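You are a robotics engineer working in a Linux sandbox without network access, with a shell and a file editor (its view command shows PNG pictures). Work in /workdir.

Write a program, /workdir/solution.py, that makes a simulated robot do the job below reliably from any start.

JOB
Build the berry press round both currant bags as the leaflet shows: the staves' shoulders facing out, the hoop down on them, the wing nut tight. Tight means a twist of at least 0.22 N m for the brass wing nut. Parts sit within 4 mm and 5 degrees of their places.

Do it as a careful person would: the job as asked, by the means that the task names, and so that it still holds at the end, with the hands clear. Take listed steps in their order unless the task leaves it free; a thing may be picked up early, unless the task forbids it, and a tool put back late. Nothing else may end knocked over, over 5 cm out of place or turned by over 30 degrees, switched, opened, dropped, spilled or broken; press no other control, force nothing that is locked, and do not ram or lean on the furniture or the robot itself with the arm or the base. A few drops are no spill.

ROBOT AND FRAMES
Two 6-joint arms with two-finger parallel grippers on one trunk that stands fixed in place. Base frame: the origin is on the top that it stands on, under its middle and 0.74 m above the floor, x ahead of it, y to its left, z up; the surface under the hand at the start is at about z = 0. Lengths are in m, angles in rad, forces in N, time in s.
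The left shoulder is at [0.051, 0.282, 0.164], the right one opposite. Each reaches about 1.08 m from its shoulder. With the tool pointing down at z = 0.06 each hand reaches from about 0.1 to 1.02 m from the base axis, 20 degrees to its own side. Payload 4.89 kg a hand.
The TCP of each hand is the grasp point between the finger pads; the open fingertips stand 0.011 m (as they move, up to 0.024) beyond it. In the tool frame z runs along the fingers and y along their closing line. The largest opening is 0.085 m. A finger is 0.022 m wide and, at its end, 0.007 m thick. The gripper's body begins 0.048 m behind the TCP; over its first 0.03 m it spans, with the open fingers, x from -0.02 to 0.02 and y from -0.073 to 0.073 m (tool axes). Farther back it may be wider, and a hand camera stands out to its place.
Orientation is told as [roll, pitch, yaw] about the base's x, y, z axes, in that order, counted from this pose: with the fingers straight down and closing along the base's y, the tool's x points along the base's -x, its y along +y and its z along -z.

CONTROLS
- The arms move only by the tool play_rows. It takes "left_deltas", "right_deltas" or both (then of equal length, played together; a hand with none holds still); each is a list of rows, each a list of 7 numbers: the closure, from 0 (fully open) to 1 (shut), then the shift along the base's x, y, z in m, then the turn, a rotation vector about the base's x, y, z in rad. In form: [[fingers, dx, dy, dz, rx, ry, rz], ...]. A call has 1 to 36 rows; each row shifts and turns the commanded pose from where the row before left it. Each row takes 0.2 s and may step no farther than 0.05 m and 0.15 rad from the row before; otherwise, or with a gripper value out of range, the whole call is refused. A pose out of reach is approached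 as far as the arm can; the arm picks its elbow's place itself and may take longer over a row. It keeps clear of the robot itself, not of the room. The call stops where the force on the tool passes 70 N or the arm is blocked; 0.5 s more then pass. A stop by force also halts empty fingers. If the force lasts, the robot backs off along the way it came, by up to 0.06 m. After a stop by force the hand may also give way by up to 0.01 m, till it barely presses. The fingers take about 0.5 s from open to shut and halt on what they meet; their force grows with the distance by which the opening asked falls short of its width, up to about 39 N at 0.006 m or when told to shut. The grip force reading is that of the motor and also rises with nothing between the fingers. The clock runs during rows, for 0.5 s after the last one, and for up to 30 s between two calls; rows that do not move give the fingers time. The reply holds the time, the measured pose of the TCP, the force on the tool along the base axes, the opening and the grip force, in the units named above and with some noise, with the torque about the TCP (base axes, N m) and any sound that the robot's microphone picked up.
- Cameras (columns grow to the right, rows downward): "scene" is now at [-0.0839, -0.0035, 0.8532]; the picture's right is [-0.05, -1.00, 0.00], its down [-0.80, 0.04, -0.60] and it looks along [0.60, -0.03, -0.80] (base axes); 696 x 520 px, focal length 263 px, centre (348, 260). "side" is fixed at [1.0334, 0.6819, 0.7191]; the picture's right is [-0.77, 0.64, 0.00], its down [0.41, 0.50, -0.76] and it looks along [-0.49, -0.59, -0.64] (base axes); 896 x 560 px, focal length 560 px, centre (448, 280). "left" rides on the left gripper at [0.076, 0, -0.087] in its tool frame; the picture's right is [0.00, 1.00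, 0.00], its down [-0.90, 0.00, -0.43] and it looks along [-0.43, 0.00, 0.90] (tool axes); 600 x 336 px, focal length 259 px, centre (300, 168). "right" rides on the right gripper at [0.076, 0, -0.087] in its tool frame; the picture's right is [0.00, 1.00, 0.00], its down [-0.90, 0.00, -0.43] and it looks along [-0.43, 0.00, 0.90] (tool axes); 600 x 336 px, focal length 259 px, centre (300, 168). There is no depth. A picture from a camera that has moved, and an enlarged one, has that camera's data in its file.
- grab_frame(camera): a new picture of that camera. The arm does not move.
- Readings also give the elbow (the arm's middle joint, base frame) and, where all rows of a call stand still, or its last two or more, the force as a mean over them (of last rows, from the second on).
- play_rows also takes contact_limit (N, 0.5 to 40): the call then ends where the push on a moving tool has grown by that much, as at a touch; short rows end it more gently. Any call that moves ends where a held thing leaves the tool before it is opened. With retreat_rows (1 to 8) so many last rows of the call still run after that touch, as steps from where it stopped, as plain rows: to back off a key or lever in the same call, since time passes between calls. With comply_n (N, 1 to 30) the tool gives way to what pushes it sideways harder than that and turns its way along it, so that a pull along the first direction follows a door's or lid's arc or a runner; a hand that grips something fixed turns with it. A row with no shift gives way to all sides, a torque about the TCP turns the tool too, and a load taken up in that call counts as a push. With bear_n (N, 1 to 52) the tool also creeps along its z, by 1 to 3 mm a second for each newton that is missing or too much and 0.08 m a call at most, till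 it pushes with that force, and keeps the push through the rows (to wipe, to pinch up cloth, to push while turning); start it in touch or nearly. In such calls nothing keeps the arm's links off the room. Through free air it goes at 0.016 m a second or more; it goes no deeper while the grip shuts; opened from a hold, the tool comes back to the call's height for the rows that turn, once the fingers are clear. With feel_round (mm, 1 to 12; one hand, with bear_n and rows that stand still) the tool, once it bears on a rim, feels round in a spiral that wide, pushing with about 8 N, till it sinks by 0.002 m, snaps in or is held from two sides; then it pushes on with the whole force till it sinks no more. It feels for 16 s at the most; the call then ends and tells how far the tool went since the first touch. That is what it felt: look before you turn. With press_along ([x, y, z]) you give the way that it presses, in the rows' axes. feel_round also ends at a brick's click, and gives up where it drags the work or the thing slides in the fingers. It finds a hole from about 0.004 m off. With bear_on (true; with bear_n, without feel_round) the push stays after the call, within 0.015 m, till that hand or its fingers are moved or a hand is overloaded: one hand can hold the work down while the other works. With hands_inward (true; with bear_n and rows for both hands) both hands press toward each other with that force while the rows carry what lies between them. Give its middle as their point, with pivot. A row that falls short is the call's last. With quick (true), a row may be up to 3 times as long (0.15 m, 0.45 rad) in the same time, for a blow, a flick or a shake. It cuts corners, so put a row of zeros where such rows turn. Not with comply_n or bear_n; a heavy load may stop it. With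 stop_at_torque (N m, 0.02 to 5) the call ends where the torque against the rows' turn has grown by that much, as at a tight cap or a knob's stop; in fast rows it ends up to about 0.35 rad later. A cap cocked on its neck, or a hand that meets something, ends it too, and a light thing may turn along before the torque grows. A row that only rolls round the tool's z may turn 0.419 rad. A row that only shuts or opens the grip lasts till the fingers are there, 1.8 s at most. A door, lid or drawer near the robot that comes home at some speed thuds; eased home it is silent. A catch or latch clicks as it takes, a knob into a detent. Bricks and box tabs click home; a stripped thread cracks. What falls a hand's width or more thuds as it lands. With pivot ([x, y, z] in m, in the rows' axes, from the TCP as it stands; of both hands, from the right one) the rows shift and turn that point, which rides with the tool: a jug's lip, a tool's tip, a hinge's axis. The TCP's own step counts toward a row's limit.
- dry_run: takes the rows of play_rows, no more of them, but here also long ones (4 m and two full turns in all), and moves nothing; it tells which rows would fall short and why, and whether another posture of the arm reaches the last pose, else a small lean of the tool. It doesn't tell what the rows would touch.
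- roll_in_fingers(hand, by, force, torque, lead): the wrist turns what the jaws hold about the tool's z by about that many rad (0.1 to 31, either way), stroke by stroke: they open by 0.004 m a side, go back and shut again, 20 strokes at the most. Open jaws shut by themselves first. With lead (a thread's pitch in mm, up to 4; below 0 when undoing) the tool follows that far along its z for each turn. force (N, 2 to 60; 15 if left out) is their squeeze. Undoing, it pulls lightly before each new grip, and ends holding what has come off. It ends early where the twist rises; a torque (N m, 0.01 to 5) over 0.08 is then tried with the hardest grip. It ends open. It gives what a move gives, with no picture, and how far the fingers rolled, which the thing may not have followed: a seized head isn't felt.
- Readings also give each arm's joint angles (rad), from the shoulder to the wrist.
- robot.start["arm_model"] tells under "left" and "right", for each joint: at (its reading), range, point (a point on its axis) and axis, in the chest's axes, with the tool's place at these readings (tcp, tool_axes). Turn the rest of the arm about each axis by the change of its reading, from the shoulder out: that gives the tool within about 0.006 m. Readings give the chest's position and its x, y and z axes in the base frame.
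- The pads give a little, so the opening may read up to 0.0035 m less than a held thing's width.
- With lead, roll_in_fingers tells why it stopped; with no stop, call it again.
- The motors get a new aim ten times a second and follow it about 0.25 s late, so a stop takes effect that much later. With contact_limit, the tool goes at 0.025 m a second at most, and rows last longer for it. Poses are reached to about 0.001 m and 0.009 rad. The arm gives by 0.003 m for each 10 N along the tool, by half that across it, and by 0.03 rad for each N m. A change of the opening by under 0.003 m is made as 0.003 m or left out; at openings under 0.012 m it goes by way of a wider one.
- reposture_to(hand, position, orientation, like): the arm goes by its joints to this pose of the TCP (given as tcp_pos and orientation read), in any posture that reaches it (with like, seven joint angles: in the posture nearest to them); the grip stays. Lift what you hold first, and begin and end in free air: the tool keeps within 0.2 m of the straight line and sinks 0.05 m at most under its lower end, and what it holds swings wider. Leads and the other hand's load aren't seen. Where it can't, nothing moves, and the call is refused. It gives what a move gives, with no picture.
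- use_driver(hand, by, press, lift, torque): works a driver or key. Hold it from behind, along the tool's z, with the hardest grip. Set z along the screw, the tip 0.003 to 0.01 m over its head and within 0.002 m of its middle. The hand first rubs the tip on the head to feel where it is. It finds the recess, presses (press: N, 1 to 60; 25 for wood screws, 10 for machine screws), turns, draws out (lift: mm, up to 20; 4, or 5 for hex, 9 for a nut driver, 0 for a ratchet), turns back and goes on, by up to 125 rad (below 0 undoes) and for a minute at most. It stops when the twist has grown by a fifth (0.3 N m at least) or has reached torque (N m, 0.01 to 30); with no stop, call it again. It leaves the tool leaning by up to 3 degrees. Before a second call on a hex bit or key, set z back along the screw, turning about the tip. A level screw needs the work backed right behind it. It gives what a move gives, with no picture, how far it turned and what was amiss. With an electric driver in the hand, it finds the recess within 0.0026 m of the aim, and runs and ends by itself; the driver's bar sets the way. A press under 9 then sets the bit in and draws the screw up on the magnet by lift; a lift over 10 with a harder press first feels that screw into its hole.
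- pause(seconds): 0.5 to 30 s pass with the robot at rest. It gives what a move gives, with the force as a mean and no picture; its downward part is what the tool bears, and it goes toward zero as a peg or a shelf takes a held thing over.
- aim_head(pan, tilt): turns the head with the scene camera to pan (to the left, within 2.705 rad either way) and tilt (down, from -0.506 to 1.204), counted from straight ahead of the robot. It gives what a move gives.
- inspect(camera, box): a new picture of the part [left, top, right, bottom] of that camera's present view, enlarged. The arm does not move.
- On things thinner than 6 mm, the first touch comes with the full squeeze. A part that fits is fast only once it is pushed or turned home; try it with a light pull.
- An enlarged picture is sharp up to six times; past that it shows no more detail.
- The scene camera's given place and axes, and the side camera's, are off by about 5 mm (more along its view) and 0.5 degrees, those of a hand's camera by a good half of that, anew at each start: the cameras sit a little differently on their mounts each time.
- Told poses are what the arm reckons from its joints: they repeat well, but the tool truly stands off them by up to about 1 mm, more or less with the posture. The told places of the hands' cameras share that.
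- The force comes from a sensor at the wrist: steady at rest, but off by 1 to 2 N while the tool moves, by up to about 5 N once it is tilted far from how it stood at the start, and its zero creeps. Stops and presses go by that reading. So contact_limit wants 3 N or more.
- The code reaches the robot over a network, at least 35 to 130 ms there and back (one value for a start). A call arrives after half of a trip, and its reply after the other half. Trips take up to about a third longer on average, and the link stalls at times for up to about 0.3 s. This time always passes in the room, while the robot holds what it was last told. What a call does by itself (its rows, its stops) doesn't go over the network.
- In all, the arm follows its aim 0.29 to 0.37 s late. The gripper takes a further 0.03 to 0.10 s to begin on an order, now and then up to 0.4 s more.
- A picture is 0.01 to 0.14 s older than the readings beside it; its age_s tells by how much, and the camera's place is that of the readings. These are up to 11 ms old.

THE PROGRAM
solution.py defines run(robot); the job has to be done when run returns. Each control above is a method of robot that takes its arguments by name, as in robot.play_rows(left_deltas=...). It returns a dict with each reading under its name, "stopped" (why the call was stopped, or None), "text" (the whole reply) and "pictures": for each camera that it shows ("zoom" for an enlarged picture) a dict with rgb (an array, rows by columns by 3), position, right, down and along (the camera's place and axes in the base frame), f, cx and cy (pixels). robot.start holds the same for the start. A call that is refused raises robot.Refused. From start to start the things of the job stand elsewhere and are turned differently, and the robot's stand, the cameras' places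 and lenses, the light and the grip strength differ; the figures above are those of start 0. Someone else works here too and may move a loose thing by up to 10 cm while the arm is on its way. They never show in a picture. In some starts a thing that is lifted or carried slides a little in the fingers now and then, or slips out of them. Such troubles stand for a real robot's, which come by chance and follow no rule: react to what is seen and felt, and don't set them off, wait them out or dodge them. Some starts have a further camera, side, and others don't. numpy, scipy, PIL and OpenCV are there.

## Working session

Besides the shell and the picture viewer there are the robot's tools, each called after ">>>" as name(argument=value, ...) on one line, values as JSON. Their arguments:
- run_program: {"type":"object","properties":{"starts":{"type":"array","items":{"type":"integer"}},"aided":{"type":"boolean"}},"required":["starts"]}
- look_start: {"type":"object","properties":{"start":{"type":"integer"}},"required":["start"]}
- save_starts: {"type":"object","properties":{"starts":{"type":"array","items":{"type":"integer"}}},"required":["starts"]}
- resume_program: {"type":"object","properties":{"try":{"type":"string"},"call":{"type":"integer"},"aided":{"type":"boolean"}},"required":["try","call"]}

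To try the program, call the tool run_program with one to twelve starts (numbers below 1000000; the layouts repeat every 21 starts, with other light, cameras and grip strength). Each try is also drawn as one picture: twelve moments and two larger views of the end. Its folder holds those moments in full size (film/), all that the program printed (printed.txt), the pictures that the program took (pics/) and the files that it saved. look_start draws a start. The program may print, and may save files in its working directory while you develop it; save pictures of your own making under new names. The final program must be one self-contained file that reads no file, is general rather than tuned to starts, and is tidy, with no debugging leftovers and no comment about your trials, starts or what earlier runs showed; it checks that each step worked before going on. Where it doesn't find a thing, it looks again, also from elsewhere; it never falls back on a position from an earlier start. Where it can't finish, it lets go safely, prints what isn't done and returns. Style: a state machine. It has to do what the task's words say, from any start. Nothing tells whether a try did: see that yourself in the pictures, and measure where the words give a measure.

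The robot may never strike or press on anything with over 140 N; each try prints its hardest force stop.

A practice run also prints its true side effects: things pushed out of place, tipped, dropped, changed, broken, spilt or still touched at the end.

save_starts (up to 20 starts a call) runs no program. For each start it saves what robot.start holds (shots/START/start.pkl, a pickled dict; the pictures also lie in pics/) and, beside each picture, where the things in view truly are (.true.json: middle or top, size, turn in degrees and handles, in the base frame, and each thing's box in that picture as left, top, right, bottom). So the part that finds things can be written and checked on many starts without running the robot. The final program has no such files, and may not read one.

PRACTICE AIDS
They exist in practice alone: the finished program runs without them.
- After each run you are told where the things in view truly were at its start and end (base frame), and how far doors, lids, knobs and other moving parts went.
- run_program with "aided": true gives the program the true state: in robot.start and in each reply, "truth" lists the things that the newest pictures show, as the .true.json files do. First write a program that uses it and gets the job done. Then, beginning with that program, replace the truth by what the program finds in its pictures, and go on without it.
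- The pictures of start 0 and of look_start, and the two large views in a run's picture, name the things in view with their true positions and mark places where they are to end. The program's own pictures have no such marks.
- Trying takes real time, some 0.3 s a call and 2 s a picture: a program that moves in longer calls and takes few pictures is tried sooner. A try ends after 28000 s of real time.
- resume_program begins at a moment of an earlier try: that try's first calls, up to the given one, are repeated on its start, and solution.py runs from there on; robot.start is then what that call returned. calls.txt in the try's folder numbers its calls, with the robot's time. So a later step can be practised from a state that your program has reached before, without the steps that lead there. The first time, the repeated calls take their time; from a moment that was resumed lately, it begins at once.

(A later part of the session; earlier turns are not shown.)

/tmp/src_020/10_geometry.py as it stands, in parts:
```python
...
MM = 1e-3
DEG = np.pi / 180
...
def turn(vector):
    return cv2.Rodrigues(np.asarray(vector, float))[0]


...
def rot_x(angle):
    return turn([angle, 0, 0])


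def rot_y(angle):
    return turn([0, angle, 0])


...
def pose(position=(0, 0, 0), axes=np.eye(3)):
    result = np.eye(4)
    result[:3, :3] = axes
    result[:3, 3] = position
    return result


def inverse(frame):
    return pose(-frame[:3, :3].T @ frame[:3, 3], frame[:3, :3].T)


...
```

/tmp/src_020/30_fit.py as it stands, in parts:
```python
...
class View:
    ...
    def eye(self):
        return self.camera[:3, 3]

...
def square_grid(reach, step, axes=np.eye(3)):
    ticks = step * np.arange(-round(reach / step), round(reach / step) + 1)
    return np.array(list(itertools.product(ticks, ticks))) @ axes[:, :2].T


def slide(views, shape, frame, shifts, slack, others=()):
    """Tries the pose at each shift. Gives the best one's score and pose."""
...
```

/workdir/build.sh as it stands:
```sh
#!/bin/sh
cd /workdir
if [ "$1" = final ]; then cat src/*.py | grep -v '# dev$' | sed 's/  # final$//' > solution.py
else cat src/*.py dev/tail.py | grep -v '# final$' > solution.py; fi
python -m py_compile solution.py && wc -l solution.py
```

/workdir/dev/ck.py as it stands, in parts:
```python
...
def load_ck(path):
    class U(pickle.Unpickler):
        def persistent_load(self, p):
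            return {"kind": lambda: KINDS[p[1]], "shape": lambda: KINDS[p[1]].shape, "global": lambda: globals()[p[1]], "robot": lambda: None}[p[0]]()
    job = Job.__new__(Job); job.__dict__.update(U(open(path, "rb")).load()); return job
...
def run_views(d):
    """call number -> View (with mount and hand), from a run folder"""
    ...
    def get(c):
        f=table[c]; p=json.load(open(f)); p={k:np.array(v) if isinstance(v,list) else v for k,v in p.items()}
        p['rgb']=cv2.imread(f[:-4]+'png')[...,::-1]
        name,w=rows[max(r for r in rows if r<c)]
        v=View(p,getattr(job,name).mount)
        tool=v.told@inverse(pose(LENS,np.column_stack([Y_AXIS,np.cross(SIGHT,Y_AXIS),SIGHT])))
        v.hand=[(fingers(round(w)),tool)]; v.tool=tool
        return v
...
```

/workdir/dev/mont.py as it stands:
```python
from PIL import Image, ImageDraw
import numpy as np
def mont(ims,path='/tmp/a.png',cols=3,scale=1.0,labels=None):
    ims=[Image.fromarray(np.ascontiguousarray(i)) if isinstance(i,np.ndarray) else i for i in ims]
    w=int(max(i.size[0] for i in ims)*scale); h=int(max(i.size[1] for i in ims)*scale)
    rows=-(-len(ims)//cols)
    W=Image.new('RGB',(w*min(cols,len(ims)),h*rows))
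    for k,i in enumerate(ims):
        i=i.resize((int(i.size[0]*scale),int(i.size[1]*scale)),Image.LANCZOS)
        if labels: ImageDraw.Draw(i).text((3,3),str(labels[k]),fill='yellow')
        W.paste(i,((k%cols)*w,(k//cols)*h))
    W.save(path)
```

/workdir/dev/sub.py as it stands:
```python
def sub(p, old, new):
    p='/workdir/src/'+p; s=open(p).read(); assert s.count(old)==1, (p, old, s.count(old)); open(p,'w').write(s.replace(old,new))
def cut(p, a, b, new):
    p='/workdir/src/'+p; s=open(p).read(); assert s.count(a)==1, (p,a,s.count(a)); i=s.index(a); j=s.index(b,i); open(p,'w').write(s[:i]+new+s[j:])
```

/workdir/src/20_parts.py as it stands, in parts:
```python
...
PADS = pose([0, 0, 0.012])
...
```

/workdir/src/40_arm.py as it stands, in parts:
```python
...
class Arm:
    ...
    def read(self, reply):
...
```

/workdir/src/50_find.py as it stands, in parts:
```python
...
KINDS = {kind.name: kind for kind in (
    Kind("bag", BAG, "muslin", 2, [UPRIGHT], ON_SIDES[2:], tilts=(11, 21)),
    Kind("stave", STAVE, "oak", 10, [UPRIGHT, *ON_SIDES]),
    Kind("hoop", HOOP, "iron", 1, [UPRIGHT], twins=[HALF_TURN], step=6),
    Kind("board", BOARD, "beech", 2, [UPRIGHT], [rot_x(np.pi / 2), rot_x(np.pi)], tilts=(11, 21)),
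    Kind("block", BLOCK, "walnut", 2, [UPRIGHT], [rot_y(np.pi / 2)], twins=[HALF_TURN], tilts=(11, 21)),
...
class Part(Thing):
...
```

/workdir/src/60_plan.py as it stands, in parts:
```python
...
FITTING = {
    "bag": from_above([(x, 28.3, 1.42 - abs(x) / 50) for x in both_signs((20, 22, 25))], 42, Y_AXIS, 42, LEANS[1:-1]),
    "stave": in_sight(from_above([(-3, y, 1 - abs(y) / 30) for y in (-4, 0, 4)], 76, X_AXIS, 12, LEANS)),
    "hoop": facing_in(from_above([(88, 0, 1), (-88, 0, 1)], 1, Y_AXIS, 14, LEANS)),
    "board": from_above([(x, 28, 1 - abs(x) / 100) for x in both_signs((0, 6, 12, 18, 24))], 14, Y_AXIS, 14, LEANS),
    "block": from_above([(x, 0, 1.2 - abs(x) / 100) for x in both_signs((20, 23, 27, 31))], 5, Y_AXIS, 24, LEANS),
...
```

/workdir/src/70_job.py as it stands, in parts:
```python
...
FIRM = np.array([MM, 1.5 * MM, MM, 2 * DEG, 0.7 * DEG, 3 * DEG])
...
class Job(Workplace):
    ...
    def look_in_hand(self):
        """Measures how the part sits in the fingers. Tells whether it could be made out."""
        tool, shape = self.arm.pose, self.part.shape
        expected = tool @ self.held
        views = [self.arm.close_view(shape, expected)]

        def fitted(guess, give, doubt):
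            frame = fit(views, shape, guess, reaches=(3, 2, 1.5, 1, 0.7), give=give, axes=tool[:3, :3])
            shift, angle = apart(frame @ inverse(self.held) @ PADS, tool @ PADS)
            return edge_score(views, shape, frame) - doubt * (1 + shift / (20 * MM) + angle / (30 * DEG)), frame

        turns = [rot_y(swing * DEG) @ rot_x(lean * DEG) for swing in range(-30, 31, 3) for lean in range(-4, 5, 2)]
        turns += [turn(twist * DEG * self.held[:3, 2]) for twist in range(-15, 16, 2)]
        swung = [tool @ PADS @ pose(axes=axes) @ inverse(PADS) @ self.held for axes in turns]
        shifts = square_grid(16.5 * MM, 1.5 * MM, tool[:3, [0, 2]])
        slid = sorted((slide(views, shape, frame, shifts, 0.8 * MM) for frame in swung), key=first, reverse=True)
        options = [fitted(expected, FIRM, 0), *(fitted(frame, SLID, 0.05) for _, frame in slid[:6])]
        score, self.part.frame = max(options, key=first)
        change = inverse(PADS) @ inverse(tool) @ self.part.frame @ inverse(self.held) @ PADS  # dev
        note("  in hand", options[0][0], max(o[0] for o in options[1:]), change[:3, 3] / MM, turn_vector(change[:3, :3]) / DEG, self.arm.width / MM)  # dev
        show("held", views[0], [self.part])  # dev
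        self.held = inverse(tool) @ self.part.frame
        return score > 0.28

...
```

```bash
cd /workdir && sed -n 249,570p src/70_job.py
```

```text
    def grip(self):
        arm, part, grasp = self.arm, self.part, self.transfer.grasp
        tool = part.frame @ grasp.frame
        arm.move(shifted(tool, APPROACH * way_out(tool)), 0.05)
        if arm.creep(tool, 4 * MM, 6) and apart(arm.pose, tool)[0] > 3 * MM:
            raise Setback(f"the fingers met something at the {part.kind.name}")
        arm.set_width(0)
        note("  gripped", (arm.width - grasp.width) / MM, arm.squeeze, arm.force)  # dev
        if abs(arm.width - grasp.width + MM) > 3.5 * MM:
            raise Setback(f"the fingers did not close on the {part.kind.name}")
        held = inverse(arm.pose) @ part.frame
        held[1, 3] = inverse(grasp.frame)[1, 3]
        if arm.creep(shifted(arm.pose, 0.02 * UP), 4 * MM, 20):
            raise Setback(f"the {part.kind.name} did not come up")
        self.held, self.refuges = held, 0
        self.way_back = Transfer(grasp, 0, part.frame, self.transfer.pick_slack, 0)
        return self.bring

    def bring(self):
        """Carries the part over its goal and measures both there."""
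        arm, part, transfer = self.arm, self.part, self.transfer
        if part.kind.name == "nut" and transfer.slot is not None:
            transfer.goal = transfer.goal @ pose(axes=rot_z(STROKE - roll_of(arm.side, transfer.goal @ inverse(self.held))))
        tool = transfer.goal @ inverse(self.held)
        self.go(arm, self.raised(arm, tool))
        made_out = self.look_in_hand()
        if transfer.slot is None:
            return self.hand_over if transfer.onward else self.lower
        shift, angle = apart(transfer.goal @ inverse(self.held), tool)
        if made_out and (shift > 2.5 * MM or angle > 2 * DEG):
            grasp = Grasp(inverse(self.held), transfer.grasp.width)
            (made_out,), (transfer.place_slack,) = rated(arm, transfer.goal, [grasp], self.ground(BOLD), SLACKS[1:])
        if not made_out:
            raise Setback(f"the {part.kind.name} has slid in the fingers")
        within = inverse(self.base.frame) @ transfer.goal
        self.look_at_base()
        transfer.goal = self.base.frame @ within
        return self.lower

    def hand_over(self):
        """The other hand comes straight in and takes the part, and the first one draws back."""
        giver, taker, grasp = self.arm, self.arm.other, self.transfer.onward
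        tool = self.part.frame @ grasp.frame
        gap = hand_gap(Grasp(inverse(self.held), self.transfer.grasp.width), grasp)
        note("  handover gap", gap / MM, giver.pose[:3, 2], tool[:3, 2])  # dev
        if gap < HANDS_APART - 5 * MM:
            raise Setback(f"the {self.part.kind.name} has slid in the fingers")
        taker.set_width(grasp.width + SLACKS[0])
        self.go(taker, tool @ DRAWN_BACK)
        taker.move(between(taker.pose, tool, 0.5), 0.1)
        show("meet", taker.close_view(self.part.shape, self.part.frame), [self.part])  # dev
        met = taker.creep(tool, 5 * MM, 6) and apart(taker.pose, tool)[0] > 4 * MM
        if not met:
            taker.set_width(0)
        note("  taken", met, apart(taker.pose, tool)[0] / MM, (taker.width - grasp.width) / MM, taker.force, giver.width / MM)  # dev
        taken = not met and abs(taker.width - grasp.width + MM) < 3.5 * MM
        leaving, width = (giver, self.transfer.grasp.width) if taken else (taker, grasp.width)
        if taken:
            self.arm, self.held = taker, inverse(taker.pose) @ self.part.frame
            self.transfer = self.way_back = Transfer(grasp, 0, self.way_back.goal, SLACKS[0], 0)
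        leaving.set_width(width + SLACKS[0])
        leaving.creep(leaving.pose @ DRAWN_BACK, 5 * MM, 8)
        if not taken:
            raise Setback(f"the {taker.name} hand did not get the {self.part.kind.name}")
        return self.put_aside

    def sink(self, seat):
        """Goes straight down, touch by touch, while the part still sinks. Gives the tool's height over `seat`."""
        arm = self.arm
        for limit in (6, 8, 10):
            before = arm.pose[2, 3]
            stopped = arm.creep(shifted(arm.pose, UP * (seat - 4 * MM - before)), 1.2 * MM, limit)
            self.check_grip()
            if not stopped or arm.pose[2, 3] - seat < 2 * MM or before - arm.pose[2, 3] < 0.5 * MM:
                break
        return arm.pose[2, 3] - seat

    def holding(self):
        return self.held is not None and self.arm.width > self.transfer.grasp.width / 2

    def check_grip(self):
        if not self.holding():
            raise Setback(f"the {self.part.kind.name} slipped out of the fingers")

    def lower(self):
        """Lowers the part by touch. Where it lands on a rim, it tries a ring of spots round its aim."""
        arm, part, transfer = self.arm, self.part, self.transfer
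        way = ONTO_TABLE if transfer.slot is None else WAYS[part.kind.name]
        tool = transfer.goal @ inverse(self.held)
        arm.move(shifted(self.raised(arm, tool, way.entry), way.aside * transfer.goal[:3, 1]), 0.05)
        arm.creep(shifted(tool, way.entry * UP), 5 * MM, 8)
        gap = self.sink(tool[2, 3])
        note("  lowered", (arm.pose - tool)[:3, 3] / MM, arm.force, arm.torque, bool(arm.reply["stopped"]))  # dev
        for feeler in FEELERS if transfer.tries else ():
            if gap > way.caught:
                arm.move(shifted(arm.pose, 3 * MM * UP), 0.05)
                arm.move(shifted(tool, feeler + (gap + 3 * MM) * UP), 0.05)
                gap = self.sink(tool[2, 3])
                note("  felt", (arm.pose - tool)[:3, 3] / MM, arm.force, arm.torque)  # dev
        if gap <= way.caught:
            return self.start_thread if way is WAYS["nut"] else self.release
        transfer.tries += 1
        if transfer.tries > 1:
            raise Setback(f"the {part.kind.name} does not go down")
        self.rise()
        return self.bring

    def rise(self):
        """Goes straight up till the hand and its load are clear."""
        arm = self.arm
        if arm.creep(self.raised(arm, arm.pose, 0.01), 5 * MM, 15):
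            raise Setback("the hand caught on its way up")

    def release(self):
        arm, part, transfer = self.arm, self.part, self.transfer
        part.frame = pose([*(arm.pose @ self.held)[:2, 3], transfer.goal[2, 3]], transfer.goal[:3, :3])
        part.placings += transfer.slot is not None
        part.parked = transfer.slot is None and transfer is not self.way_back
        self.held = None
        arm.set_width(transfer.grasp.width + transfer.place_slack)
        if arm.creep(shifted(arm.pose, APPROACH * way_out(arm.pose)), 5 * MM, 8):
            raise Setback("the hand caught on its way up")
        return self.check

    def check(self):
        """Looks from two places whether the part stays where it was put."""
        arm = self.arm
        views = [self.look_at_part()]
        asides = [shifted(arm.pose, way * 0.04 * arm.pose[:3, 1]) for way in (1, -1, 0)]
        arm.move(self.raised(arm, arm.pose))
        any(self.try_to_go(arm, self.raised(arm, aside, 0.03)) for aside in asides)
        if self.transfer.slot is not None:
            self.look_at_base()
        views.append(self.look_at_part())
        self.confirm(views, 5 * MM)
        show("put", views[-1], [self.part], self.parts())  # dev
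        self.accept()
        if self.leaflet_aside:
            self.leaflet_aside = 0.0
            return self.make_room
        return self.choose

    # ------------------------------------------------------------ the wing nut

    def start_thread(self):
        """Turns the nut on the thread's first turn, then pulls lightly to feel that the thread has it."""
        checkpoint(self, "nut")  # dev
        arm = self.arm
        arm.roll_to(-STROKE, 0.25, bear_n=4)
        self.check_grip()
        if arm.creep(shifted(arm.pose, 5 * MM * UP), 0.5 * MM, 7):
            self.check_grip()
            self.forget(self.part)
            self.built["nut", 0] = self.part
            return self.wind_back
        self.transfer.tries += 1
        if self.transfer.tries > 3:
            raise Setback("the nut does not take the thread")
        self.rise()
        return self.bring

    def on_hub(self):
        """The tool's pose on two flats of the nut's hub, clear of its wings, that leaves the longest stroke."""
        arm, square = self.arm, self.part.frame @ FITTING["nut"][0].frame
        rolls = wrap(roll_of(arm.side, square) + HUB_FLATS)
        return rolled(arm.side, square[:3, 3], -UP, rolls[rolls < STROKE].max())

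    def leave_nut(self):
        arm = self.arm
        self.part.frame, self.held = arm.pose @ self.held, None
        arm.set_width(0.046)
        arm.move(shifted(arm.pose, 0.04 * UP))

    def wind_back(self):
        """Lets go of the nut and passes back over its wings."""
        self.leave_nut()
        self.arm.roll_to(roll_of(self.arm.side, self.on_hub()), 0.4)
        return self.take_nut

    def return_to_nut(self):
        self.part = self.built["nut", 0]
        self.clear_away(self.arm)
        self.go(self.arm, shifted(self.on_hub(), 0.04 * UP))
        self.arm.set_width(0.046)
        return self.take_nut

    def take_nut(self):
        arm, nut = self.arm, self.part
        views = [self.look_at_part()]
        nut.frame = max((slide(views, NUT, nut.frame @ pose(axes=rot_z(angle * DEG)), square_grid(3 * MM, MM), 0.8 * MM)
                         for angle in range(-90, 90, 3)), key=first)[1]
        self.confirm(views, 2 * MM)
        show("nut", views[0], [nut], self.parts())  # dev
        tool = self.on_hub()
        arm.move(shifted(tool, 0.04 * UP), 0.05)
        self.idle_twist = arm.torque[2]
        if arm.creep(tool, 5 * MM, 8):
            raise Setback("the fingers met the nut")
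        arm.set_width(0)
        if abs(arm.width - FITTING["nut"][0].width) > 3.5 * MM:
            raise Setback("the fingers did not close on the nut's hub")
        self.held = inverse(arm.pose) @ nut.frame
        return self.turn_nut

    def over_seat(self):
        return (self.arm.pose @ self.held)[2, 3] - PLACES["nut"][0][2, 3]

    def turn_nut(self):
        """One stroke, slower near the seat, till the nut is snug."""
        arm = self.arm
        self.strokes += 1
        if self.strokes > MOST_STROKES:
            raise Stuck("the nut does not come tight")
        for _ in range(3):
            stopped = arm.roll_to(-STROKE, 0.165 if self.over_seat() < 3.5 * MM else 0.35, bear_n=3, stop_at_torque=SNUG)
            note("  stroke", self.strokes, (arm.pose @ self.held)[:3, 3] / MM, arm.roll, arm.force, arm.torque, arm.width / MM, bool(stopped))  # dev
            if stopped and self.over_seat() < 4 * MM:
                checkpoint(self, "tight")  # dev
                return self.tighten
            if arm.roll < 0.1 - STROKE:
                break
        return self.wind_back

    def tighten(self):
        """Turns the nut in short steps till it resists twice in a row with well over the torque asked for.

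        It does not linger, since a held twist can work the parts under the nut out of their places.
        """
        arm, twists = self.arm, [0.0]
        for _ in range(12):
            if arm.roll < 0.03 - STROKE:
                break
            arm.roll_to(max(arm.roll - 0.1, -STROKE), 0.11)
            twists = [twists[-1], arm.torque[2] - self.idle_twist]
            note("  twist", arm.roll, twists[-1], self.over_seat() / MM, arm.width / MM, arm.reply["clock"])  # dev
            if min(twists) > SNUG and np.mean(twists) > TIGHT:
                return self.inspect
            if max(twists) < 0.06:
                return self.turn_nut
        return self.wind_back

    def inspect(self):
        """Lets go of the tight nut and looks whether the plate and the blocks have kept their places."""
        arm = self.arm
        self.leave_nut()
        self.tight = True
        above = self.base.frame[:3, 3] + 0.14 * UP
        views = [arm.close_view(HOOP, self.built["hoop", 0].frame) for x, y, swing in ROUND_BASE[1:3]
                 if self.try_to_go(arm, looking(above + [x, arm.side * y, 0.25], above, arm.side * swing))]
        self.refit_base(views)
        for (name, slot), part in self.built.items():
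            if name in ("hoop", "board", "block", "plate"):
                score, part.frame = follow_part(views, part, self.parts(), 2.5 * MM, RESTING)
                distance, angle = self.misfit(part, slot)
                note("  final", name, slot, score, distance / MM, angle / DEG, level=0)  # dev
                if score > FOUND and (distance > 4 * MM or angle > 5 * DEG):
                    self.trouble = Stuck(f"the {name} has left its place under the nut")
        show("final", views[-1], list(self.built.values()))  # dev
        return self.tidy

    # ------------------------------------------------------------ after a setback, and at the end

    def recover(self):
        """Puts down what the hand holds, or frees the empty hand, so that the job can look round again."""
        arm = self.arm
        if self.part is not None:
            self.part.failed_grasps.append(self.transfer.grasp)
        if self.holding() and self.part in self.loose:
            self.refuges += 1
            return self.put_aside if self.refuges < 4 else self.let_go
        if self.held is not None:
            self.forget(self.part)
            self.held = None
        if arm.squeeze > 10:
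            arm.set_width(arm.width + 8 * MM)
        if arm.pose[2, 3] < 0.3:
            arm.creep(self.raised(arm, arm.pose, 0.04), 5 * MM, 15)
        return self.tidy if self.trouble or self.tight else self.make_room

    def put_aside(self):
        """Takes the part in the hand to a free spot on the table, or else back to where it was."""
        arm, part = self.arm, self.part
        self.clear_away(arm)
        self.rise()
        part.frame = arm.pose @ self.held
        grasp = Grasp(inverse(self.held), self.transfer.grasp.width)
        spot = self.refuges != 2 and set_down(arm, part, [grasp], IN_HAND, self.things(but=part))
        self.transfer = spot or self.way_back
        return self.bring

    def let_go(self):
        """Sets the part down on whatever is under it."""
        arm = self.arm
        arm.creep(shifted(arm.pose, UP * (0.02 - arm.pose[2, 3])), 4 * MM, 5)
        self.forget(self.part)
        self.held = None
        return self.recover

    def tidy(self):
        """Takes the hands away and slides the leaflet back to where it stood."""
        self.stand_by()
        self.find_leaflet()
        self.slide_leaflet(self.leaflet_home)
        return self.report

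    def report(self):
        undone = [f"fitting the {name}" for name in KINDS if self.open_slots(name)] + ["tightening the nut"] * (not self.tight)
        if undone or self.trouble:
            print(f"Not done: {', '.join(undone) or 'the last check'} ({self.trouble}).")
        else:
            print("The press is built and its nut is tight.")


def run(robot):
    job, state = start(robot)  # dev
    job.run(state)  # dev
    job = Job(robot)  # final
    job.run(job.begin)  # final
```

```bash
cd /workdir && cat > /tmp/p.py <<'EOF'
exec(open('/workdir/dev/sub.py').read())
cut('70_job.py', "        turns = [rot_y(swing * DEG) @ rot_x(lean * DEG)", "        options = [fitted(expected, FIRM, 0)", '''        def best_slid(turns, shifts):
            guesses = [tool @ PADS @ pose(axes=axes) @ inverse(PADS) @ self.held for axes in turns]
            return sorted((slide(views, shape, guess, shifts, 0.8 * MM) for guess in guesses), key=first, reverse=True)

        along, across = tool[:3, [0, 2]], np.outer(np.arange(-3, 3.1, 1.5) * MM, tool[:3, 1])
        swings = [rot_y(swing * DEG) @ rot_x(lean * DEG) for swing in range(-30, 31, 3) for lean in range(-4, 5, 2)]
        twists = [rot_y(swing * DEG) @ turn(twist * DEG * self.held[:3, 2]) for swing in (-4, 0, 4) for twist in range(-15, 16, 3)]
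        slid = best_slid(swings, square_grid(16.5 * MM, 1.5 * MM, along))[:6]
        slid += best_slid(twists, np.vstack(square_grid(9 * MM, 1.5 * MM, along) + across[:, None]))[:3]
''')
sub('70_job.py', "for _, frame in slid[:6])]\n        score, self.part.frame", "for _, frame in slid)]\n        score, self.part.frame")
EOF
python3 /tmp/p.py && ./build.sh && ls /tmp/*.py | tail -20; ls -t /tmp/*.py | head -5; grep -n "in hand" runs/029_start27/log.txt | head -5
```

```text
2319 solution.py
/tmp/a.py
/tmp/p.py
/tmp/t.py
/tmp/p.py
/tmp/t.py
/tmp/a.py
69:  93   173   in hand 0.879 0.838 [0.652 -0.123 0.456] [0.9 0.2 0.5] 41.6
97: 117   209   in hand 0.578 0.563 [0.7 -0.8 0.8] [-0.462 -0.032 -0.532] 39.6
106: 125   227   in hand 0.614 0.565 [-0.05 -0.031 0.641] [0.074 0.101 0.167] 39.6
169: 187   303   in hand 0.829 0.771 [0.6 2 1.3] [1.9 -0.2 -1.9] 38.8
173: 190   327   in hand 0.85 0.79 [0.5 0.9 1.4] [0.9 -0.2 -3.1] 37.6
```

```bash
cd /workdir && cat /tmp/t.py | head -60
```

```text
exec(open('/workdir/dev/ck.py').read())
ims=[]
for s,c in ((27,117),(21,129),(28,127),(26,116),(56,128),(25,166)):
    d=f'runs/029_start{s}'; get=run_views(d); v=get(c); tool=v.tool
    j=next(load_ck(b) for b in sorted(glob.glob(d+'/ck*.pkl')) if int(os.path.basename(b)[2:6])>c)
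    g=j.transfer.grasp
    if s==27: g=j.part.failed_grasps[0] if j.part.failed_grasps else next(g for g in FITTING['bag'] if abs(g.frame[0,3]-0.0275)<0.002 and abs(g.frame[0,2]+.259)<.01 and g.frame[0,0]<0)
    held=inverse(g.frame); best=[]
    for tw in range(-15,16,3):
        for sw in (-4,0,4):
            f=tool@PADS@pose(axes=turn(tw*DEG*held[:3,2])@rot_y(sw*DEG))@inverse(PADS)@held
            sh=np.vstack([square_grid(9*MM,1.5*MM,tool[:3,[0,2]])+y*MM*tool[:3,1] for y in (-3,-1.5,0,1.5,3)])
            best.append(slide([v],BAG,f,sh,0.8*MM))
    fits=[fit([v],BAG,f,reaches=(3,2,1.5,1,.7),give=SLID,axes=tool[:3,:3]) for _,f in sorted(best,key=first,reverse=True)[:5]]
    f=max(fits,key=lambda f:edge_score([v],BAG,f)); ch=inverse(PADS)@inverse(tool)@f@inverse(held)@PADS
    note(s,edge_score([v],BAG,f),ch[:3,3]/MM,turn_vector(ch[:3,:3])/DEG)
    im=v.rgb.copy()
    for u,w in v.project(carry(f,Edges(v,BAG,f).own)): cv2.circle(im,(int(u*16),int(w*16)),10,(0,255,0),-1,cv2.LINE_AA,4)
    ims.append(im)
mont(ims)
```

```bash
cd /workdir && cat > /tmp/t.py <<'EOF'
exec(open('/workdir/dev/ck.py').read())
import time
def show(*a): pass
class A: pass
for s,c in ((27,117),(21,129),(28,127),(26,116),(56,128),(25,166)):
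    d=f'runs/029_start{s}'; get=run_views(d); v=get(c); tool=v.tool
    j=next(load_ck(b) for b in sorted(glob.glob(d+'/ck*.pkl')) if int(os.path.basename(b)[2:6])>c)
    g=j.transfer.grasp
    if s==27: g=j.part.failed_grasps[0] if j.part.failed_grasps else next(g for g in FITTING['bag'] if abs(g.frame[0,3]-0.0275)<0.002 and abs(g.frame[0,2]+.259)<.01 and g.frame[0,0]<0)
    a=A(); a.pose=tool; a.width=.04; a.close_view=lambda *x:v
    j.arm=a; j.held=inverse(g.frame); j.part=Part(KINDS['bag'],np.eye(4))
    t=time.time(); print(s, j.look_in_hand(), time.time()-t)
EOF
python3 /tmp/t.py
```

```text
  in hand 0.598 0.741 [5.7 3.4 3.4] [2.7 -2.8 -10.6] 40
27 True 0.5106484889984131
  in hand 0.526 0.664 [-3.3 1.3 1.9] [2 2.7 5] 40
21 True 0.544151782989502
  in hand 0.573 0.649 [1.1 1.2 2.2] [1.7 0.9 -3.9] 40
28 True 0.546776533126831
  in hand 0.687 0.649 [0.1 0.6 0.9] [-0.486 0.187 0.391] 40
26 True 0.5602304935455322
  in hand 0.694 0.646 [-0.339 0.543 0.784] [0.288 0.189 0.684] 40
56 True 0.5450446605682373
  in hand 0.791 0.742 [-1.3 0.2 0.9] [-0.005 0.193 -0.071] 40
25 True 0.5898711681365967
```

```bash
cd /workdir; cat dev/resume.txt; : > dev/resume.txt; cat dev/sb.sh; cat dev/tail.py; ./build.sh; df -h /workdir | tail -1
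```

```text
/workdir/runs/023_start22/ck0439.pkl choose
/workdir/runs/023_start40/ck0476.pkl choose
#!/bin/sh
# usage: sb.sh RUN before after : log around setbacks
f=$(ls -d /workdir/runs/$1*/log.txt | head -1)
grep -v "^ *[0-9]* *[0-9]*     " $f | grep -v -E "checkpoint|again|audit|leaflet|  base|misfit" | grep -B${2:-4} -A${3:-3} '!!' | cut -c1-140 | sed 's/^ *\([0-9]*\) *[0-9]* */\1 /'


# ---- dev helpers
import os, pickle, time, json, signal, traceback
def _dog(*a): raise SystemExit('watchdog')
np.set_printoptions(precision=2, suppress=True, linewidth=200)
CALLS, SHOWN, T0 = [0], [0], time.time()
def _fmt(v):
    if isinstance(v, (float, np.floating)): return f"{v:.3g}" if abs(v) < 100 else f"{v:.1f}"
    if isinstance(v, np.ndarray): return "[" + " ".join(_fmt(float(round(x, 3 if np.abs(v).max() < 0.8 else 1))) for x in v.ravel()) + "]"
    return str(v)
def note(*a, level=1):
    line = " ".join(_fmt(v) for v in a)
    with open("log.txt", "a") as f: f.write(f"{CALLS[0]:4d} {time.time() - T0:5.0f} {line}\n")
    if level == 0: print(line)
def show(name, view, things, others=()):
    im = view.rgb.copy(); its = items(things); occl = its + items([o for o in others if o not in things])
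    for shape, frame in its:
        e = Edges(view, shape, frame, [o for o in occl if o[1] is not frame and o[0] is not BASE and o[0] is not RACK and o[0] is not TRAY])
        if len(e.own):
            for u, v in view.project(carry(frame, e.own)): cv2.circle(im, (int(u * 16), int(v * 16)), 10, (0, 255, 0), -1, cv2.LINE_AA, 4)
    cv2.imwrite(f"o{CALLS[0]:04d}_{name}.jpg", im[..., ::-1])
class Counting:
    def __init__(self, robot): self._r = robot
    def __getattr__(self, name):
        v = getattr(self._r, name)
        if not callable(v) or isinstance(v, type): return v
        def call(*a, **k):
            CALLS[0] += 1
            signal.alarm(0)
            r = v(*a, **k)
            signal.alarm(400)
            if CALLS[0] > 2200 or time.time() - T0 > 5400: raise SystemExit("watchdog: too long")
            return r
        return call
_NAMES = {id(globals()[n]): n for n in "BASE RACK TRAY LEAFLET BEHIND".split()}
class _P(pickle.Pickler):
    def persistent_id(self, o):
        if isinstance(o, type) and o.__module__ == Job.__module__ and globals().get(o.__name__) is o: return ("global", o.__name__)
        if isinstance(o, Kind): return ("kind", o.name)
        if isinstance(o, Shape):
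            if id(o) in _NAMES: return ("global", _NAMES[id(o)])
            for k in KINDS.values():
                if k.shape is o: return ("shape", k.name)
        if isinstance(o, Counting): return ("robot", "")
def checkpoint(job, tag=""):
    for t in job.things() + job.parts(): t._drawn_at, t._patches = None, {}
    with open(f"ck{CALLS[0]:04d}{tag}.pkl", "wb") as f: _P(f).dump(job.__dict__)
    note("checkpoint", tag, len(job.built))
def start(robot):
    proxy = Counting(robot); signal.signal(signal.SIGALRM, _dog)
    if robot.start.get("clock", 1) == 0:
        job = Job(proxy); return job, job.begin
    here = "_" + os.path.basename(os.getcwd()).split("_")[1] + "/"
    path, state = next(line for line in open("/workdir/dev/resume.txt") if here in line).split()[:2]
    class U(pickle.Unpickler):
        def persistent_load(self, p):
            return {"kind": lambda: KINDS[p[1]], "shape": lambda: KINDS[p[1]].shape, "global": lambda: globals()[p[1]], "robot": lambda: proxy}[p[0]]()
        def find_class(self, m, n):
            return globals()[n] if n in ("Arm", "Thing", "Part", "Shape", "Solid", "Transfer", "Grasp", "View") else super().find_class(m, n)
    job = Job.__new__(Job); job.__dict__.update(U(open(path, "rb")).load())
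    CALLS[0] = int(os.path.basename(path)[2:6])
    if os.path.exists("/workdir/dev/exp.py"): exec(open("/workdir/dev/exp.py").read(), globals())
    return job, getattr(job, state) if hasattr(job, state) else (lambda: globals()[state](job))
2319 solution.py
/dev/vda        252G  6.5G   75G   8% /
```

>>> run_program(starts=[30,31,32,33,36,37,38])

```text
start 30: the program ran to its end; ended at 1590 s after 835 calls; force stops 0; side effects: none; picture: runs/030_start30/film.png
truly, at the start (base frame, m): red press base middle [0.472, -0.1, 0.099], turned 90.0 degrees; oak press stave middle [0.519, -0.629, 0.009], turned 142.0 degrees; oak press stave middle [0.567, -0.212, 0.015], turned -18.0 degrees; oak press stave middle [0.402, -0.405, 0.056], turned 180.0 degrees; oak press stave middle [0.402, -0.349, 0.056], turned 180.0 degrees; oak press stave middle [0.402, -0.293, 0.056], turned 180.0 degrees; oak press stave middle [0.628, -0.516, 0.056], turned -75.0 degrees; oak press stave middle [0.467, -0.461, 0.056], turned 0.0 degrees; oak press stave middle [0.349, -0.363, 0.048], turned 5.0 degrees; oak press stave middle [0.467, -0.349, 0.056], turned 0.0 degrees; oak press stave middle [0.345, -0.244, 0.015], turned -148.0 degrees; muslin currant bag middle [0.553, -0.351, 0.043], turned 92.0 degrees; half-round press board middle [0.643, 0.294, 0.022], turned -105.0 degrees; dark press block middle [0.562, 0.36, 0.02], turned -31.0 degrees; muslin currant bag middle [0.55, -0.475, 0.043], turned -90.0 degrees; half-round press board middle [0.603, 0.142, 0.022], turned -92.0 degrees
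truly, at the end (base frame, m): red press base middle [0.472, -0.1, 0.099], turned 90.0 degrees; oak press stave middle [0.462, -0.167, 0.078], turned -90.0 degrees; oak press stave middle [0.501, -0.155, 0.078], turned -54.0 degrees; oak press stave middle [0.398, -0.12, 0.078], turned -162.0 degrees; oak press stave middle [0.399, -0.079, 0.078], turned 162.0 degrees; oak press stave middle [0.462, -0.033, 0.078], turned 90.0 degrees; oak press stave middle [0.423, -0.154, 0.078], turned -126.0 degrees; oak press stave middle [0.526, -0.121, 0.078], turned -17.0 degrees; oak press stave middle [0.526, -0.079, 0.078], turned 18.0 degrees; oak press stave middle [0.502, -0.046, 0.078], turned 54.0 degrees; oak press stave middle [0.423, -0.046, 0.078], turned 126.0 degrees; muslin currant bag middle [0.493, -0.101, 0.065], turned -93.0 degrees; half-round press board middle [0.429, -0.1, 0.114], turned 91.0 degrees; dark press block middle [0.464, -0.124, 0.14], turned -90.0 degrees; muslin currant bag middle [0.433, -0.098, 0.065], turned 90.0 degrees; half-round press board middle [0.495, -0.1, 0.114], turned -90.0 degrees
!! Setback the bag has slid in the fingers
!! Setback the right arm did not arrive: stopped in row 6 (right hand): the held thing left the tool; the commanded pose is now the measured one
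!! Setback the left arm did not arrive: stopped in row 5 (left hand): the held thing left the tool; the commanded pose is now the measured one
!! Setback the plate did not come up
  final hoop 0 0.691 0.54 0.511
  final board 1 0.615 1.4 0.841
  final board 0 0.68 1.14 1.29
  final block 0 0.593 2.13 0.546
  final block 1 0.661 0.417 1.06
  final plate 0 0.7 1.02 0.752
The press is built and its nut is tight.

start 31: the program ran to its end; ended at 1659 s after 965 calls; force stops 0; side effects: none; picture: runs/030_start31/film.png
truly, at the start (base frame, m): red press base middle [0.458, -0.121, 0.099], turned -91.0 degrees; oak press stave middle [0.634, -0.641, 0.009], turned 61.0 degrees; oak press stave middle [0.402, -0.461, 0.056], turned -180.0 degrees; oak press stave middle [0.35, -0.402, 0.048], turned -69.0 degrees; oak press stave middle [0.349, -0.274, 0.048], turned -180.0 degrees; oak press stave middle [0.428, -0.368, 0.056], turned 1.0 degrees; oak press stave middle [0.565, -0.599, 0.009], turned 116.0 degrees; oak press stave middle [0.506, -0.615, 0.015], turned 172.0 degrees; oak press stave middle [0.345, -0.355, 0.048], turned 17.0 degrees; oak press stave middle [0.467, -0.349, 0.056], turned 0.0 degrees; oak press stave middle [0.467, -0.293, 0.056], turned 0.0 degrees; muslin currant bag middle [0.525, -0.364, 0.043], turned -84.0 degrees; half-round press board middle [0.606, 0.274, 0.022], turned 93.0 degrees; dark press block middle [0.469, 0.336, 0.02], turned 17.0 degrees; muslin currant bag middle [0.595, -0.494, 0.043], turned 3.0 degrees; half-round press board middle [0.618, 0.13, 0.022], turned -87.0 degrees
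truly, at the end (base frame, m): red press base middle [0.457, -0.121, 0.099], turned -91.0 degrees; oak press stave middle [0.466, -0.188, 0.078], turned -91.0 degrees; oak press stave middle [0.404, -0.14, 0.078], turned -163.0 degrees; oak press stave middle [0.531, -0.144, 0.078], turned -19.0 degrees; oak press stave middle [0.508, -0.068, 0.078], turned 53.0 degrees; oak press stave middle [0.531, -0.102, 0.078], turned 17.0 degrees; oak press stave middle [0.427, -0.174, 0.078], turned -127.0 degrees; oak press stave middle [0.506, -0.176, 0.078], turned -56.0 degrees; oak press stave middle [0.404, -0.099, 0.078], turned 161.0 degrees; oak press stave middle [0.429, -0.067, 0.078], turned 125.0 degrees; oak press stave middle [0.469, -0.054, 0.078], turned 88.0 degrees; muslin currant bag middle [0.437, -0.119, 0.065], turned 92.0 degrees; half-round press board middle [0.435, -0.121, 0.114], turned 89.0 degrees; dark press block middle [0.468, -0.146, 0.14], turned 89.0 degrees; muslin currant bag middle [0.497, -0.123, 0.065], turned -92.0 degrees; half-round press board middle [0.5, -0.123, 0.114], turned -91.0 degrees
!! Setback the hand caught on its way up
!! Setback the nut is not where it was
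!! Setback the nut is not where it was
!! Setback the nut did not come up
!! Setback the nut did not come up
!! Setback the nut did not come up
!! Setback the nut did not come up
!! Setback the nut did not come up
!! Setback the nut did not come up
!! Setback the nut did not come up
!! Setback the nut did not come up
Not done: fitting the plate, fitting the nut, tightening the nut (the nut did not come up).

start 32: the program ran to its end; ended at 1142 s after 592 calls; force stops 0; side effects: none; picture: runs/030_start32/film.png
truly, at the start (base frame, m): red press base middle [0.472, -0.1, 0.099], turned 90.0 degrees; oak press stave middle [0.402, -0.517, 0.056], turned -180.0 degrees; oak press stave middle [0.402, -0.461, 0.056], turned -180.0 degrees; oak press stave middle [0.402, -0.405, 0.056], turned -180.0 degrees; oak press stave middle [0.349, -0.404, 0.048], turned -143.0 degrees; oak press stave middle [0.402, -0.293, 0.056], turned -180.0 degrees; oak press stave middle [0.547, -0.39, 0.056], turned -125.0 degrees; oak press stave middle [0.644, -0.298, 0.056], turned -116.0 degrees; oak press stave middle [0.343, -0.336, 0.048], turned -35.0 degrees; oak press stave middle [0.363, -0.285, 0.048], turned -21.0 degrees; oak press stave middle [0.437, -0.399, 0.056], turned -173.0 degrees; muslin currant bag middle [0.537, -0.302, 0.043], turned 97.0 degrees; half-round press board middle [0.629, 0.316, 0.022], turned -83.0 degrees; dark press block middle [0.449, 0.366, 0.019], turned 37.0 degrees; muslin currant bag middle [0.511, -0.483, 0.043], turned 67.0 degrees; half-round press board middle [0.649, 0.101, 0.022], turned 95.0 degrees
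truly, at the end (base frame, m): red press base middle [0.472, -0.1, 0.099], turned 90.0 degrees; oak press stave middle [0.462, -0.167, 0.078], turned -90.0 degrees; oak press stave middle [0.501, -0.154, 0.078], turned -54.0 degrees; oak press stave middle [0.526, -0.12, 0.078], turned -17.0 degrees; oak press stave middle [0.423, -0.154, 0.078], turned -125.0 degrees; oak press stave middle [0.462, -0.033, 0.078], turned 90.0 degrees; oak press stave middle [0.398, -0.079, 0.078], turned 162.0 degrees; oak press stave middle [0.423, -0.045, 0.078], turned 126.0 degrees; oak press stave middle [0.526, -0.079, 0.078], turned 19.0 degrees; oak press stave middle [0.501, -0.046, 0.078], turned 54.0 degrees; oak press stave middle [0.399, -0.121, 0.078], turned -162.0 degrees; muslin currant bag middle [0.432, -0.1, 0.065], turned 87.0 degrees; half-round press board middle [0.43, -0.1, 0.114], turned 90.0 degrees; dark press block middle [0.464, -0.125, 0.14], turned -89.0 degrees; muslin currant bag middle [0.492, -0.1, 0.065], turned -90.0 degrees; half-round press board middle [0.495, -0.099, 0.114], turned -90.0 degrees
  final hoop 0 0.778 0.654 0.98
  final board 1 0.72 1.32 0.483
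  final board 0 0.704 0.397 0.425
  final block 0 0.717 2.15 0.817
  final block 1 0.77 1.99 0.807
  final plate 0 0.795 0.6 0.627
The press is built and its nut is tight.

start 33: the program ran to its end; ended at 1660 s after 1021 calls; force stops 0; side effects: none; picture: runs/030_start33/film.png
truly, at the start (base frame, m): red press base middle [0.472, 0.0, 0.099], turned 90.0 degrees; oak press stave middle [0.444, -0.126, 0.042], turned -6.0 degrees; oak press stave middle [0.606, -0.432, 0.056], turned -123.0 degrees; oak press stave middle [0.314, -0.268, 0.009], turned -67.0 degrees; oak press stave middle [0.402, -0.249, 0.056], turned 180.0 degrees; oak press stave middle [0.402, -0.193, 0.056], turned 180.0 degrees; oak press stave middle [0.494, -0.444, 0.056], turned -177.0 degrees; oak press stave middle [0.658, -0.104, 0.009], turned -151.0 degrees; oak press stave middle [0.467, -0.305, 0.056], turned 0.0 degrees; oak press stave middle [0.352, -0.175, 0.048], turned -58.0 degrees; oak press stave middle [0.355, -0.223, 0.048], turned 66.0 degrees; muslin currant bag middle [0.546, -0.235, 0.043], turned 90.0 degrees; half-round press board middle [0.593, 0.461, 0.021], turned -80.0 degrees; dark press block middle [0.367, 0.438, 0.019], turned -91.0 degrees; muslin currant bag middle [0.55, -0.375, 0.043], turned -90.0 degrees; half-round press board middle [0.648, 0.225, 0.022], turned 119.0 degrees
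truly, at the end (base frame, m): red press base middle [0.472, 0.0, 0.099], turned 90.0 degrees; oak press stave middle [0.525, -0.021, 0.078], turned -18.0 degrees; oak press stave middle [0.526, 0.02, 0.078], turned 18.0 degrees; oak press stave middle [0.423, -0.054, 0.078], turned -125.0 degrees; oak press stave middle [0.393, -0.207, 0.023], turned -178.0 degrees; oak press stave middle [0.462, 0.067, 0.078], turned 90.0 degrees; oak press stave middle [0.501, -0.054, 0.078], turned -54.0 degrees; oak press stave middle [0.399, -0.021, 0.078], turned -162.0 degrees; oak press stave middle [0.423, 0.054, 0.078], turned 126.0 degrees; oak press stave middle [0.501, 0.055, 0.078], turned 53.0 degrees; oak press stave middle [0.399, 0.021, 0.078], turned 162.0 degrees; muslin currant bag middle [0.431, 0.001, 0.065], turned 92.0 degrees; half-round press board middle [0.593, 0.461, 0.021], turned -80.0 degrees; dark press block middle [0.367, 0.438, 0.019], turned -91.0 degrees; muslin currant bag middle [0.492, 0.001, 0.065], turned -91.0 degrees; half-round press board middle [0.648, 0.225, 0.022], turned 119.0 degrees
!! Setback the right arm did not arrive: stopped in row 14 (right hand): the held thing left the tool; the commanded pose is now the measured one
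!! Setback the right arm did not arrive: stopped in row 11 (right hand): the held thing left the tool; the commanded pose is now the measured one
!! Setback the right arm did not arrive: stopped in row 14 (right hand): the held thing left the tool; the commanded pose is now the measured one
!! Setback the fingers did not close on the stave
!! Setback the fingers did not close on the stave
!! Setback the fingers did not close on the stave
!! Setback the fingers did not close on the stave
!! Setback the fingers did not close on the stave
!! Setback the fingers did not close on the stave
!! Setback the fingers did not close on the stave
!! Setback the fingers did not close on the stave
!! Setback the fingers did not close on the stave
!! Setback the fingers did not close on the stave
!! Setback the fingers did not close on the stave
Not done: fitting the stave, fitting the hoop, fitting the board, fitting the block, fitting the plate, fitting the nut, tightening the nut (the fingers did not close on the stave).

start 36: the program ran to its end; ended at 1177 s after 611 calls; force stops 0; side effects: none; picture: runs/030_start36/film.png
truly, at the start (base frame, m): red press base middle [0.459, -0.006, 0.099], turned 92.0 degrees; oak press stave middle [0.41, -0.426, 0.056], turned -180.0 degrees; oak press stave middle [0.527, -0.265, 0.056], turned -110.0 degrees; oak press stave middle [0.345, -0.275, 0.048], turned 42.0 degrees; oak press stave middle [0.409, -0.258, 0.056], turned -180.0 degrees; oak press stave middle [0.344, -0.173, 0.048], turned -29.0 degrees; oak press stave middle [0.505, -0.445, 0.056], turned 147.0 degrees; oak press stave middle [0.474, -0.369, 0.056], turned 0.0 degrees; oak press stave middle [0.474, -0.313, 0.056], turned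 0.0 degrees; oak press stave middle [0.474, -0.257, 0.056], turned 0.0 degrees; oak press stave middle [0.474, -0.201, 0.056], turned 0.0 degrees; muslin currant bag middle [0.601, -0.196, 0.043], turned -95.0 degrees; half-round press board middle [0.567, 0.464, 0.019], turned 2.0 degrees; dark press block middle [0.374, 0.42, 0.019], turned -76.0 degrees; muslin currant bag middle [0.609, -0.453, 0.043], turned 165.0 degrees; half-round press board middle [0.667, 0.253, 0.019], turned -90.0 degrees
truly, at the end (base frame, m): red press base middle [0.459, -0.006, 0.099], turned 92.0 degrees; oak press stave middle [0.452, -0.073, 0.078], turned -88.0 degrees; oak press stave middle [0.385, 0.013, 0.078], turned 164.0 degrees; oak press stave middle [0.514, -0.025, 0.078], turned -16.0 degrees; oak press stave middle [0.512, 0.017, 0.078], turned 21.0 degrees; oak press stave middle [0.487, 0.049, 0.078], turned 56.0 degrees; oak press stave middle [0.412, -0.062, 0.078], turned -124.0 degrees; oak press stave middle [0.491, -0.059, 0.078], turned -52.0 degrees; oak press stave middle [0.386, -0.029, 0.078], turned -160.0 degrees; oak press stave middle [0.408, 0.047, 0.078], turned 129.0 degrees; oak press stave middle [0.447, 0.061, 0.078], turned 92.0 degrees; muslin currant bag middle [0.479, -0.004, 0.065], turned -87.0 degrees; half-round press board middle [0.418, -0.008, 0.114], turned 92.0 degrees; dark press block middle [0.449, 0.02, 0.14], turned 92.0 degrees; muslin currant bag middle [0.42, -0.008, 0.065], turned 92.0 degrees; half-round press board middle [0.483, -0.005, 0.114], turned -88.0 degrees
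  final hoop 0 0.731 0.683 0.58
  final board 1 0.64 2.12 0.525
  final board 0 0.745 1.09 0.278
  final block 0 0.683 1.19 0.381
  final block 1 0.707 1.39 0.598
  final plate 0 0.773 1.26 0.398
The press is built and its nut is tight.

start 37: the program ran to its end; ended at 1308 s after 678 calls; force stops 0; side effects: none; picture: runs/030_start37/film.png
truly, at the start (base frame, m): red press base middle [0.471, -0.017, 0.099], turned 97.0 degrees; oak press stave middle [0.612, -0.323, 0.056], turned 47.0 degrees; oak press stave middle [0.513, -0.465, 0.048], turned -100.0 degrees; oak press stave middle [0.343, -0.257, 0.048], turned -116.0 degrees; oak press stave middle [0.402, -0.249, 0.056], turned -180.0 degrees; oak press stave middle [0.343, -0.305, 0.048], turned 164.0 degrees; oak press stave middle [0.608, -0.424, 0.056], turned -97.0 degrees; oak press stave middle [0.636, -0.278, 0.056], turned 178.0 degrees; oak press stave middle [0.467, -0.305, 0.056], turned 0.0 degrees; oak press stave middle [0.467, -0.249, 0.056], turned 0.0 degrees; oak press stave middle [0.467, -0.193, 0.056], turned 0.0 degrees; muslin currant bag middle [0.546, -0.235, 0.043], turned 90.0 degrees; half-round press board middle [0.577, 0.428, 0.022], turned 159.0 degrees; dark press block middle [0.393, 0.451, 0.019], turned 65.0 degrees; muslin currant bag middle [0.55, -0.375, 0.043], turned -90.0 degrees; half-round press board middle [0.646, 0.26, 0.02], turned -73.0 degrees
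truly, at the end (base frame, m): red press base middle [0.471, -0.017, 0.099], turned 97.0 degrees; oak press stave middle [0.506, -0.068, 0.078], turned -47.0 degrees; oak press stave middle [0.428, -0.076, 0.078], turned -119.0 degrees; oak press stave middle [0.522, 0.01, 0.078], turned 25.0 degrees; oak press stave middle [0.416, 0.031, 0.078], turned 133.0 degrees; oak press stave middle [0.4, -0.046, 0.078], turned -155.0 degrees; oak press stave middle [0.468, -0.084, 0.078], turned -84.0 degrees; oak press stave middle [0.526, -0.031, 0.078], turned -11.0 degrees; oak press stave middle [0.395, -0.005, 0.078], turned 170.0 degrees; oak press stave middle [0.494, 0.04, 0.078], turned 61.0 degrees; oak press stave middle [0.452, 0.049, 0.078], turned 96.0 degrees; muslin currant bag middle [0.49, -0.014, 0.065], turned -86.0 degrees; half-round press board middle [0.429, -0.022, 0.114], turned 97.0 degrees; dark press block middle [0.459, 0.006, 0.14], turned 97.0 degrees; muslin currant bag middle [0.432, -0.02, 0.065], turned 97.0 degrees; half-round press board middle [0.493, -0.014, 0.114], turned -83.0 degrees
!! Setback the left arm did not arrive: stopped in row 5 (left hand): the held thing left the tool; the commanded pose is now the measured one
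  final hoop 0 0.661 0.949 0.396
  final board 1 0.655 1.34 0.618
  final board 0 0.628 0.795 0.159
  final block 0 0.622 1.75 0.681
  final block 1 0.636 1.96 0.572
  final plate 0 0.669 0.652 1.1
The press is built and its nut is tight.

start 38: the program ran to its end; ended at 1362 s after 698 calls; force stops 0; side effects: none; picture: runs/030_start38/film.png
truly, at the start (base frame, m): red press base middle [0.472, 0.1, 0.099], turned 90.0 degrees; oak press stave middle [0.305, -0.348, 0.009], turned 71.0 degrees; oak press stave middle [0.643, -0.045, 0.048], turned 100.0 degrees; oak press stave middle [0.347, -0.195, 0.048], turned -166.0 degrees; oak press stave middle [0.402, -0.149, 0.056], turned -180.0 degrees; oak press stave middle [0.402, -0.093, 0.056], turned -180.0 degrees; oak press stave middle [0.543, -0.241, 0.056], turned -53.0 degrees; oak press stave middle [0.577, -0.011, 0.009], turned -89.0 degrees; oak press stave middle [0.344, -0.072, 0.048], turned -139.0 degrees; oak press stave middle [0.467, -0.149, 0.056], turned 0.0 degrees; oak press stave middle [0.467, -0.093, 0.056], turned 0.0 degrees; muslin currant bag middle [0.557, -0.157, 0.043], turned 109.0 degrees; half-round press board middle [0.647, 0.545, 0.022], turned -118.0 degrees; dark press block middle [0.498, 0.539, 0.02], turned 157.0 degrees; muslin currant bag middle [0.564, -0.322, 0.043], turned -151.0 degrees; half-round press board middle [0.609, 0.333, 0.022], turned -90.0 degrees
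truly, at the end (base frame, m): red press base middle [0.472, 0.1, 0.099], turned 90.0 degrees; oak press stave middle [0.462, 0.033, 0.078], turned -91.0 degrees; oak press stave middle [0.526, 0.12, 0.078], turned 18.0 degrees; oak press stave middle [0.398, 0.08, 0.078], turned -161.0 degrees; oak press stave middle [0.526, 0.079, 0.078], turned -18.0 degrees; oak press stave middle [0.501, 0.155, 0.078], turned 54.0 degrees; oak press stave middle [0.422, 0.046, 0.078], turned -126.0 degrees; oak press stave middle [0.501, 0.046, 0.078], turned -55.0 degrees; oak press stave middle [0.423, 0.155, 0.078], turned 126.0 degrees; oak press stave middle [0.399, 0.121, 0.078], turned 163.0 degrees; oak press stave middle [0.462, 0.167, 0.078], turned 91.0 degrees; muslin currant bag middle [0.432, 0.101, 0.065], turned 91.0 degrees; half-round press board middle [0.43, 0.101, 0.114], turned 90.0 degrees; dark press block middle [0.464, 0.125, 0.14], turned 90.0 degrees; muslin currant bag middle [0.493, 0.099, 0.065], turned -91.0 degrees; half-round press board middle [0.496, 0.099, 0.114], turned -90.0 degrees
  final hoop 0 0.707 0.873 0.519
  final board 1 0.704 2.1 0.675
  final board 0 0.66 1.15 0.531
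  final block 0 0.652 1.22 0.424
  final block 1 0.725 2.29 0.89
  final plate 0 0.719 0.424 0.802
The press is built and its nut is tight.
```

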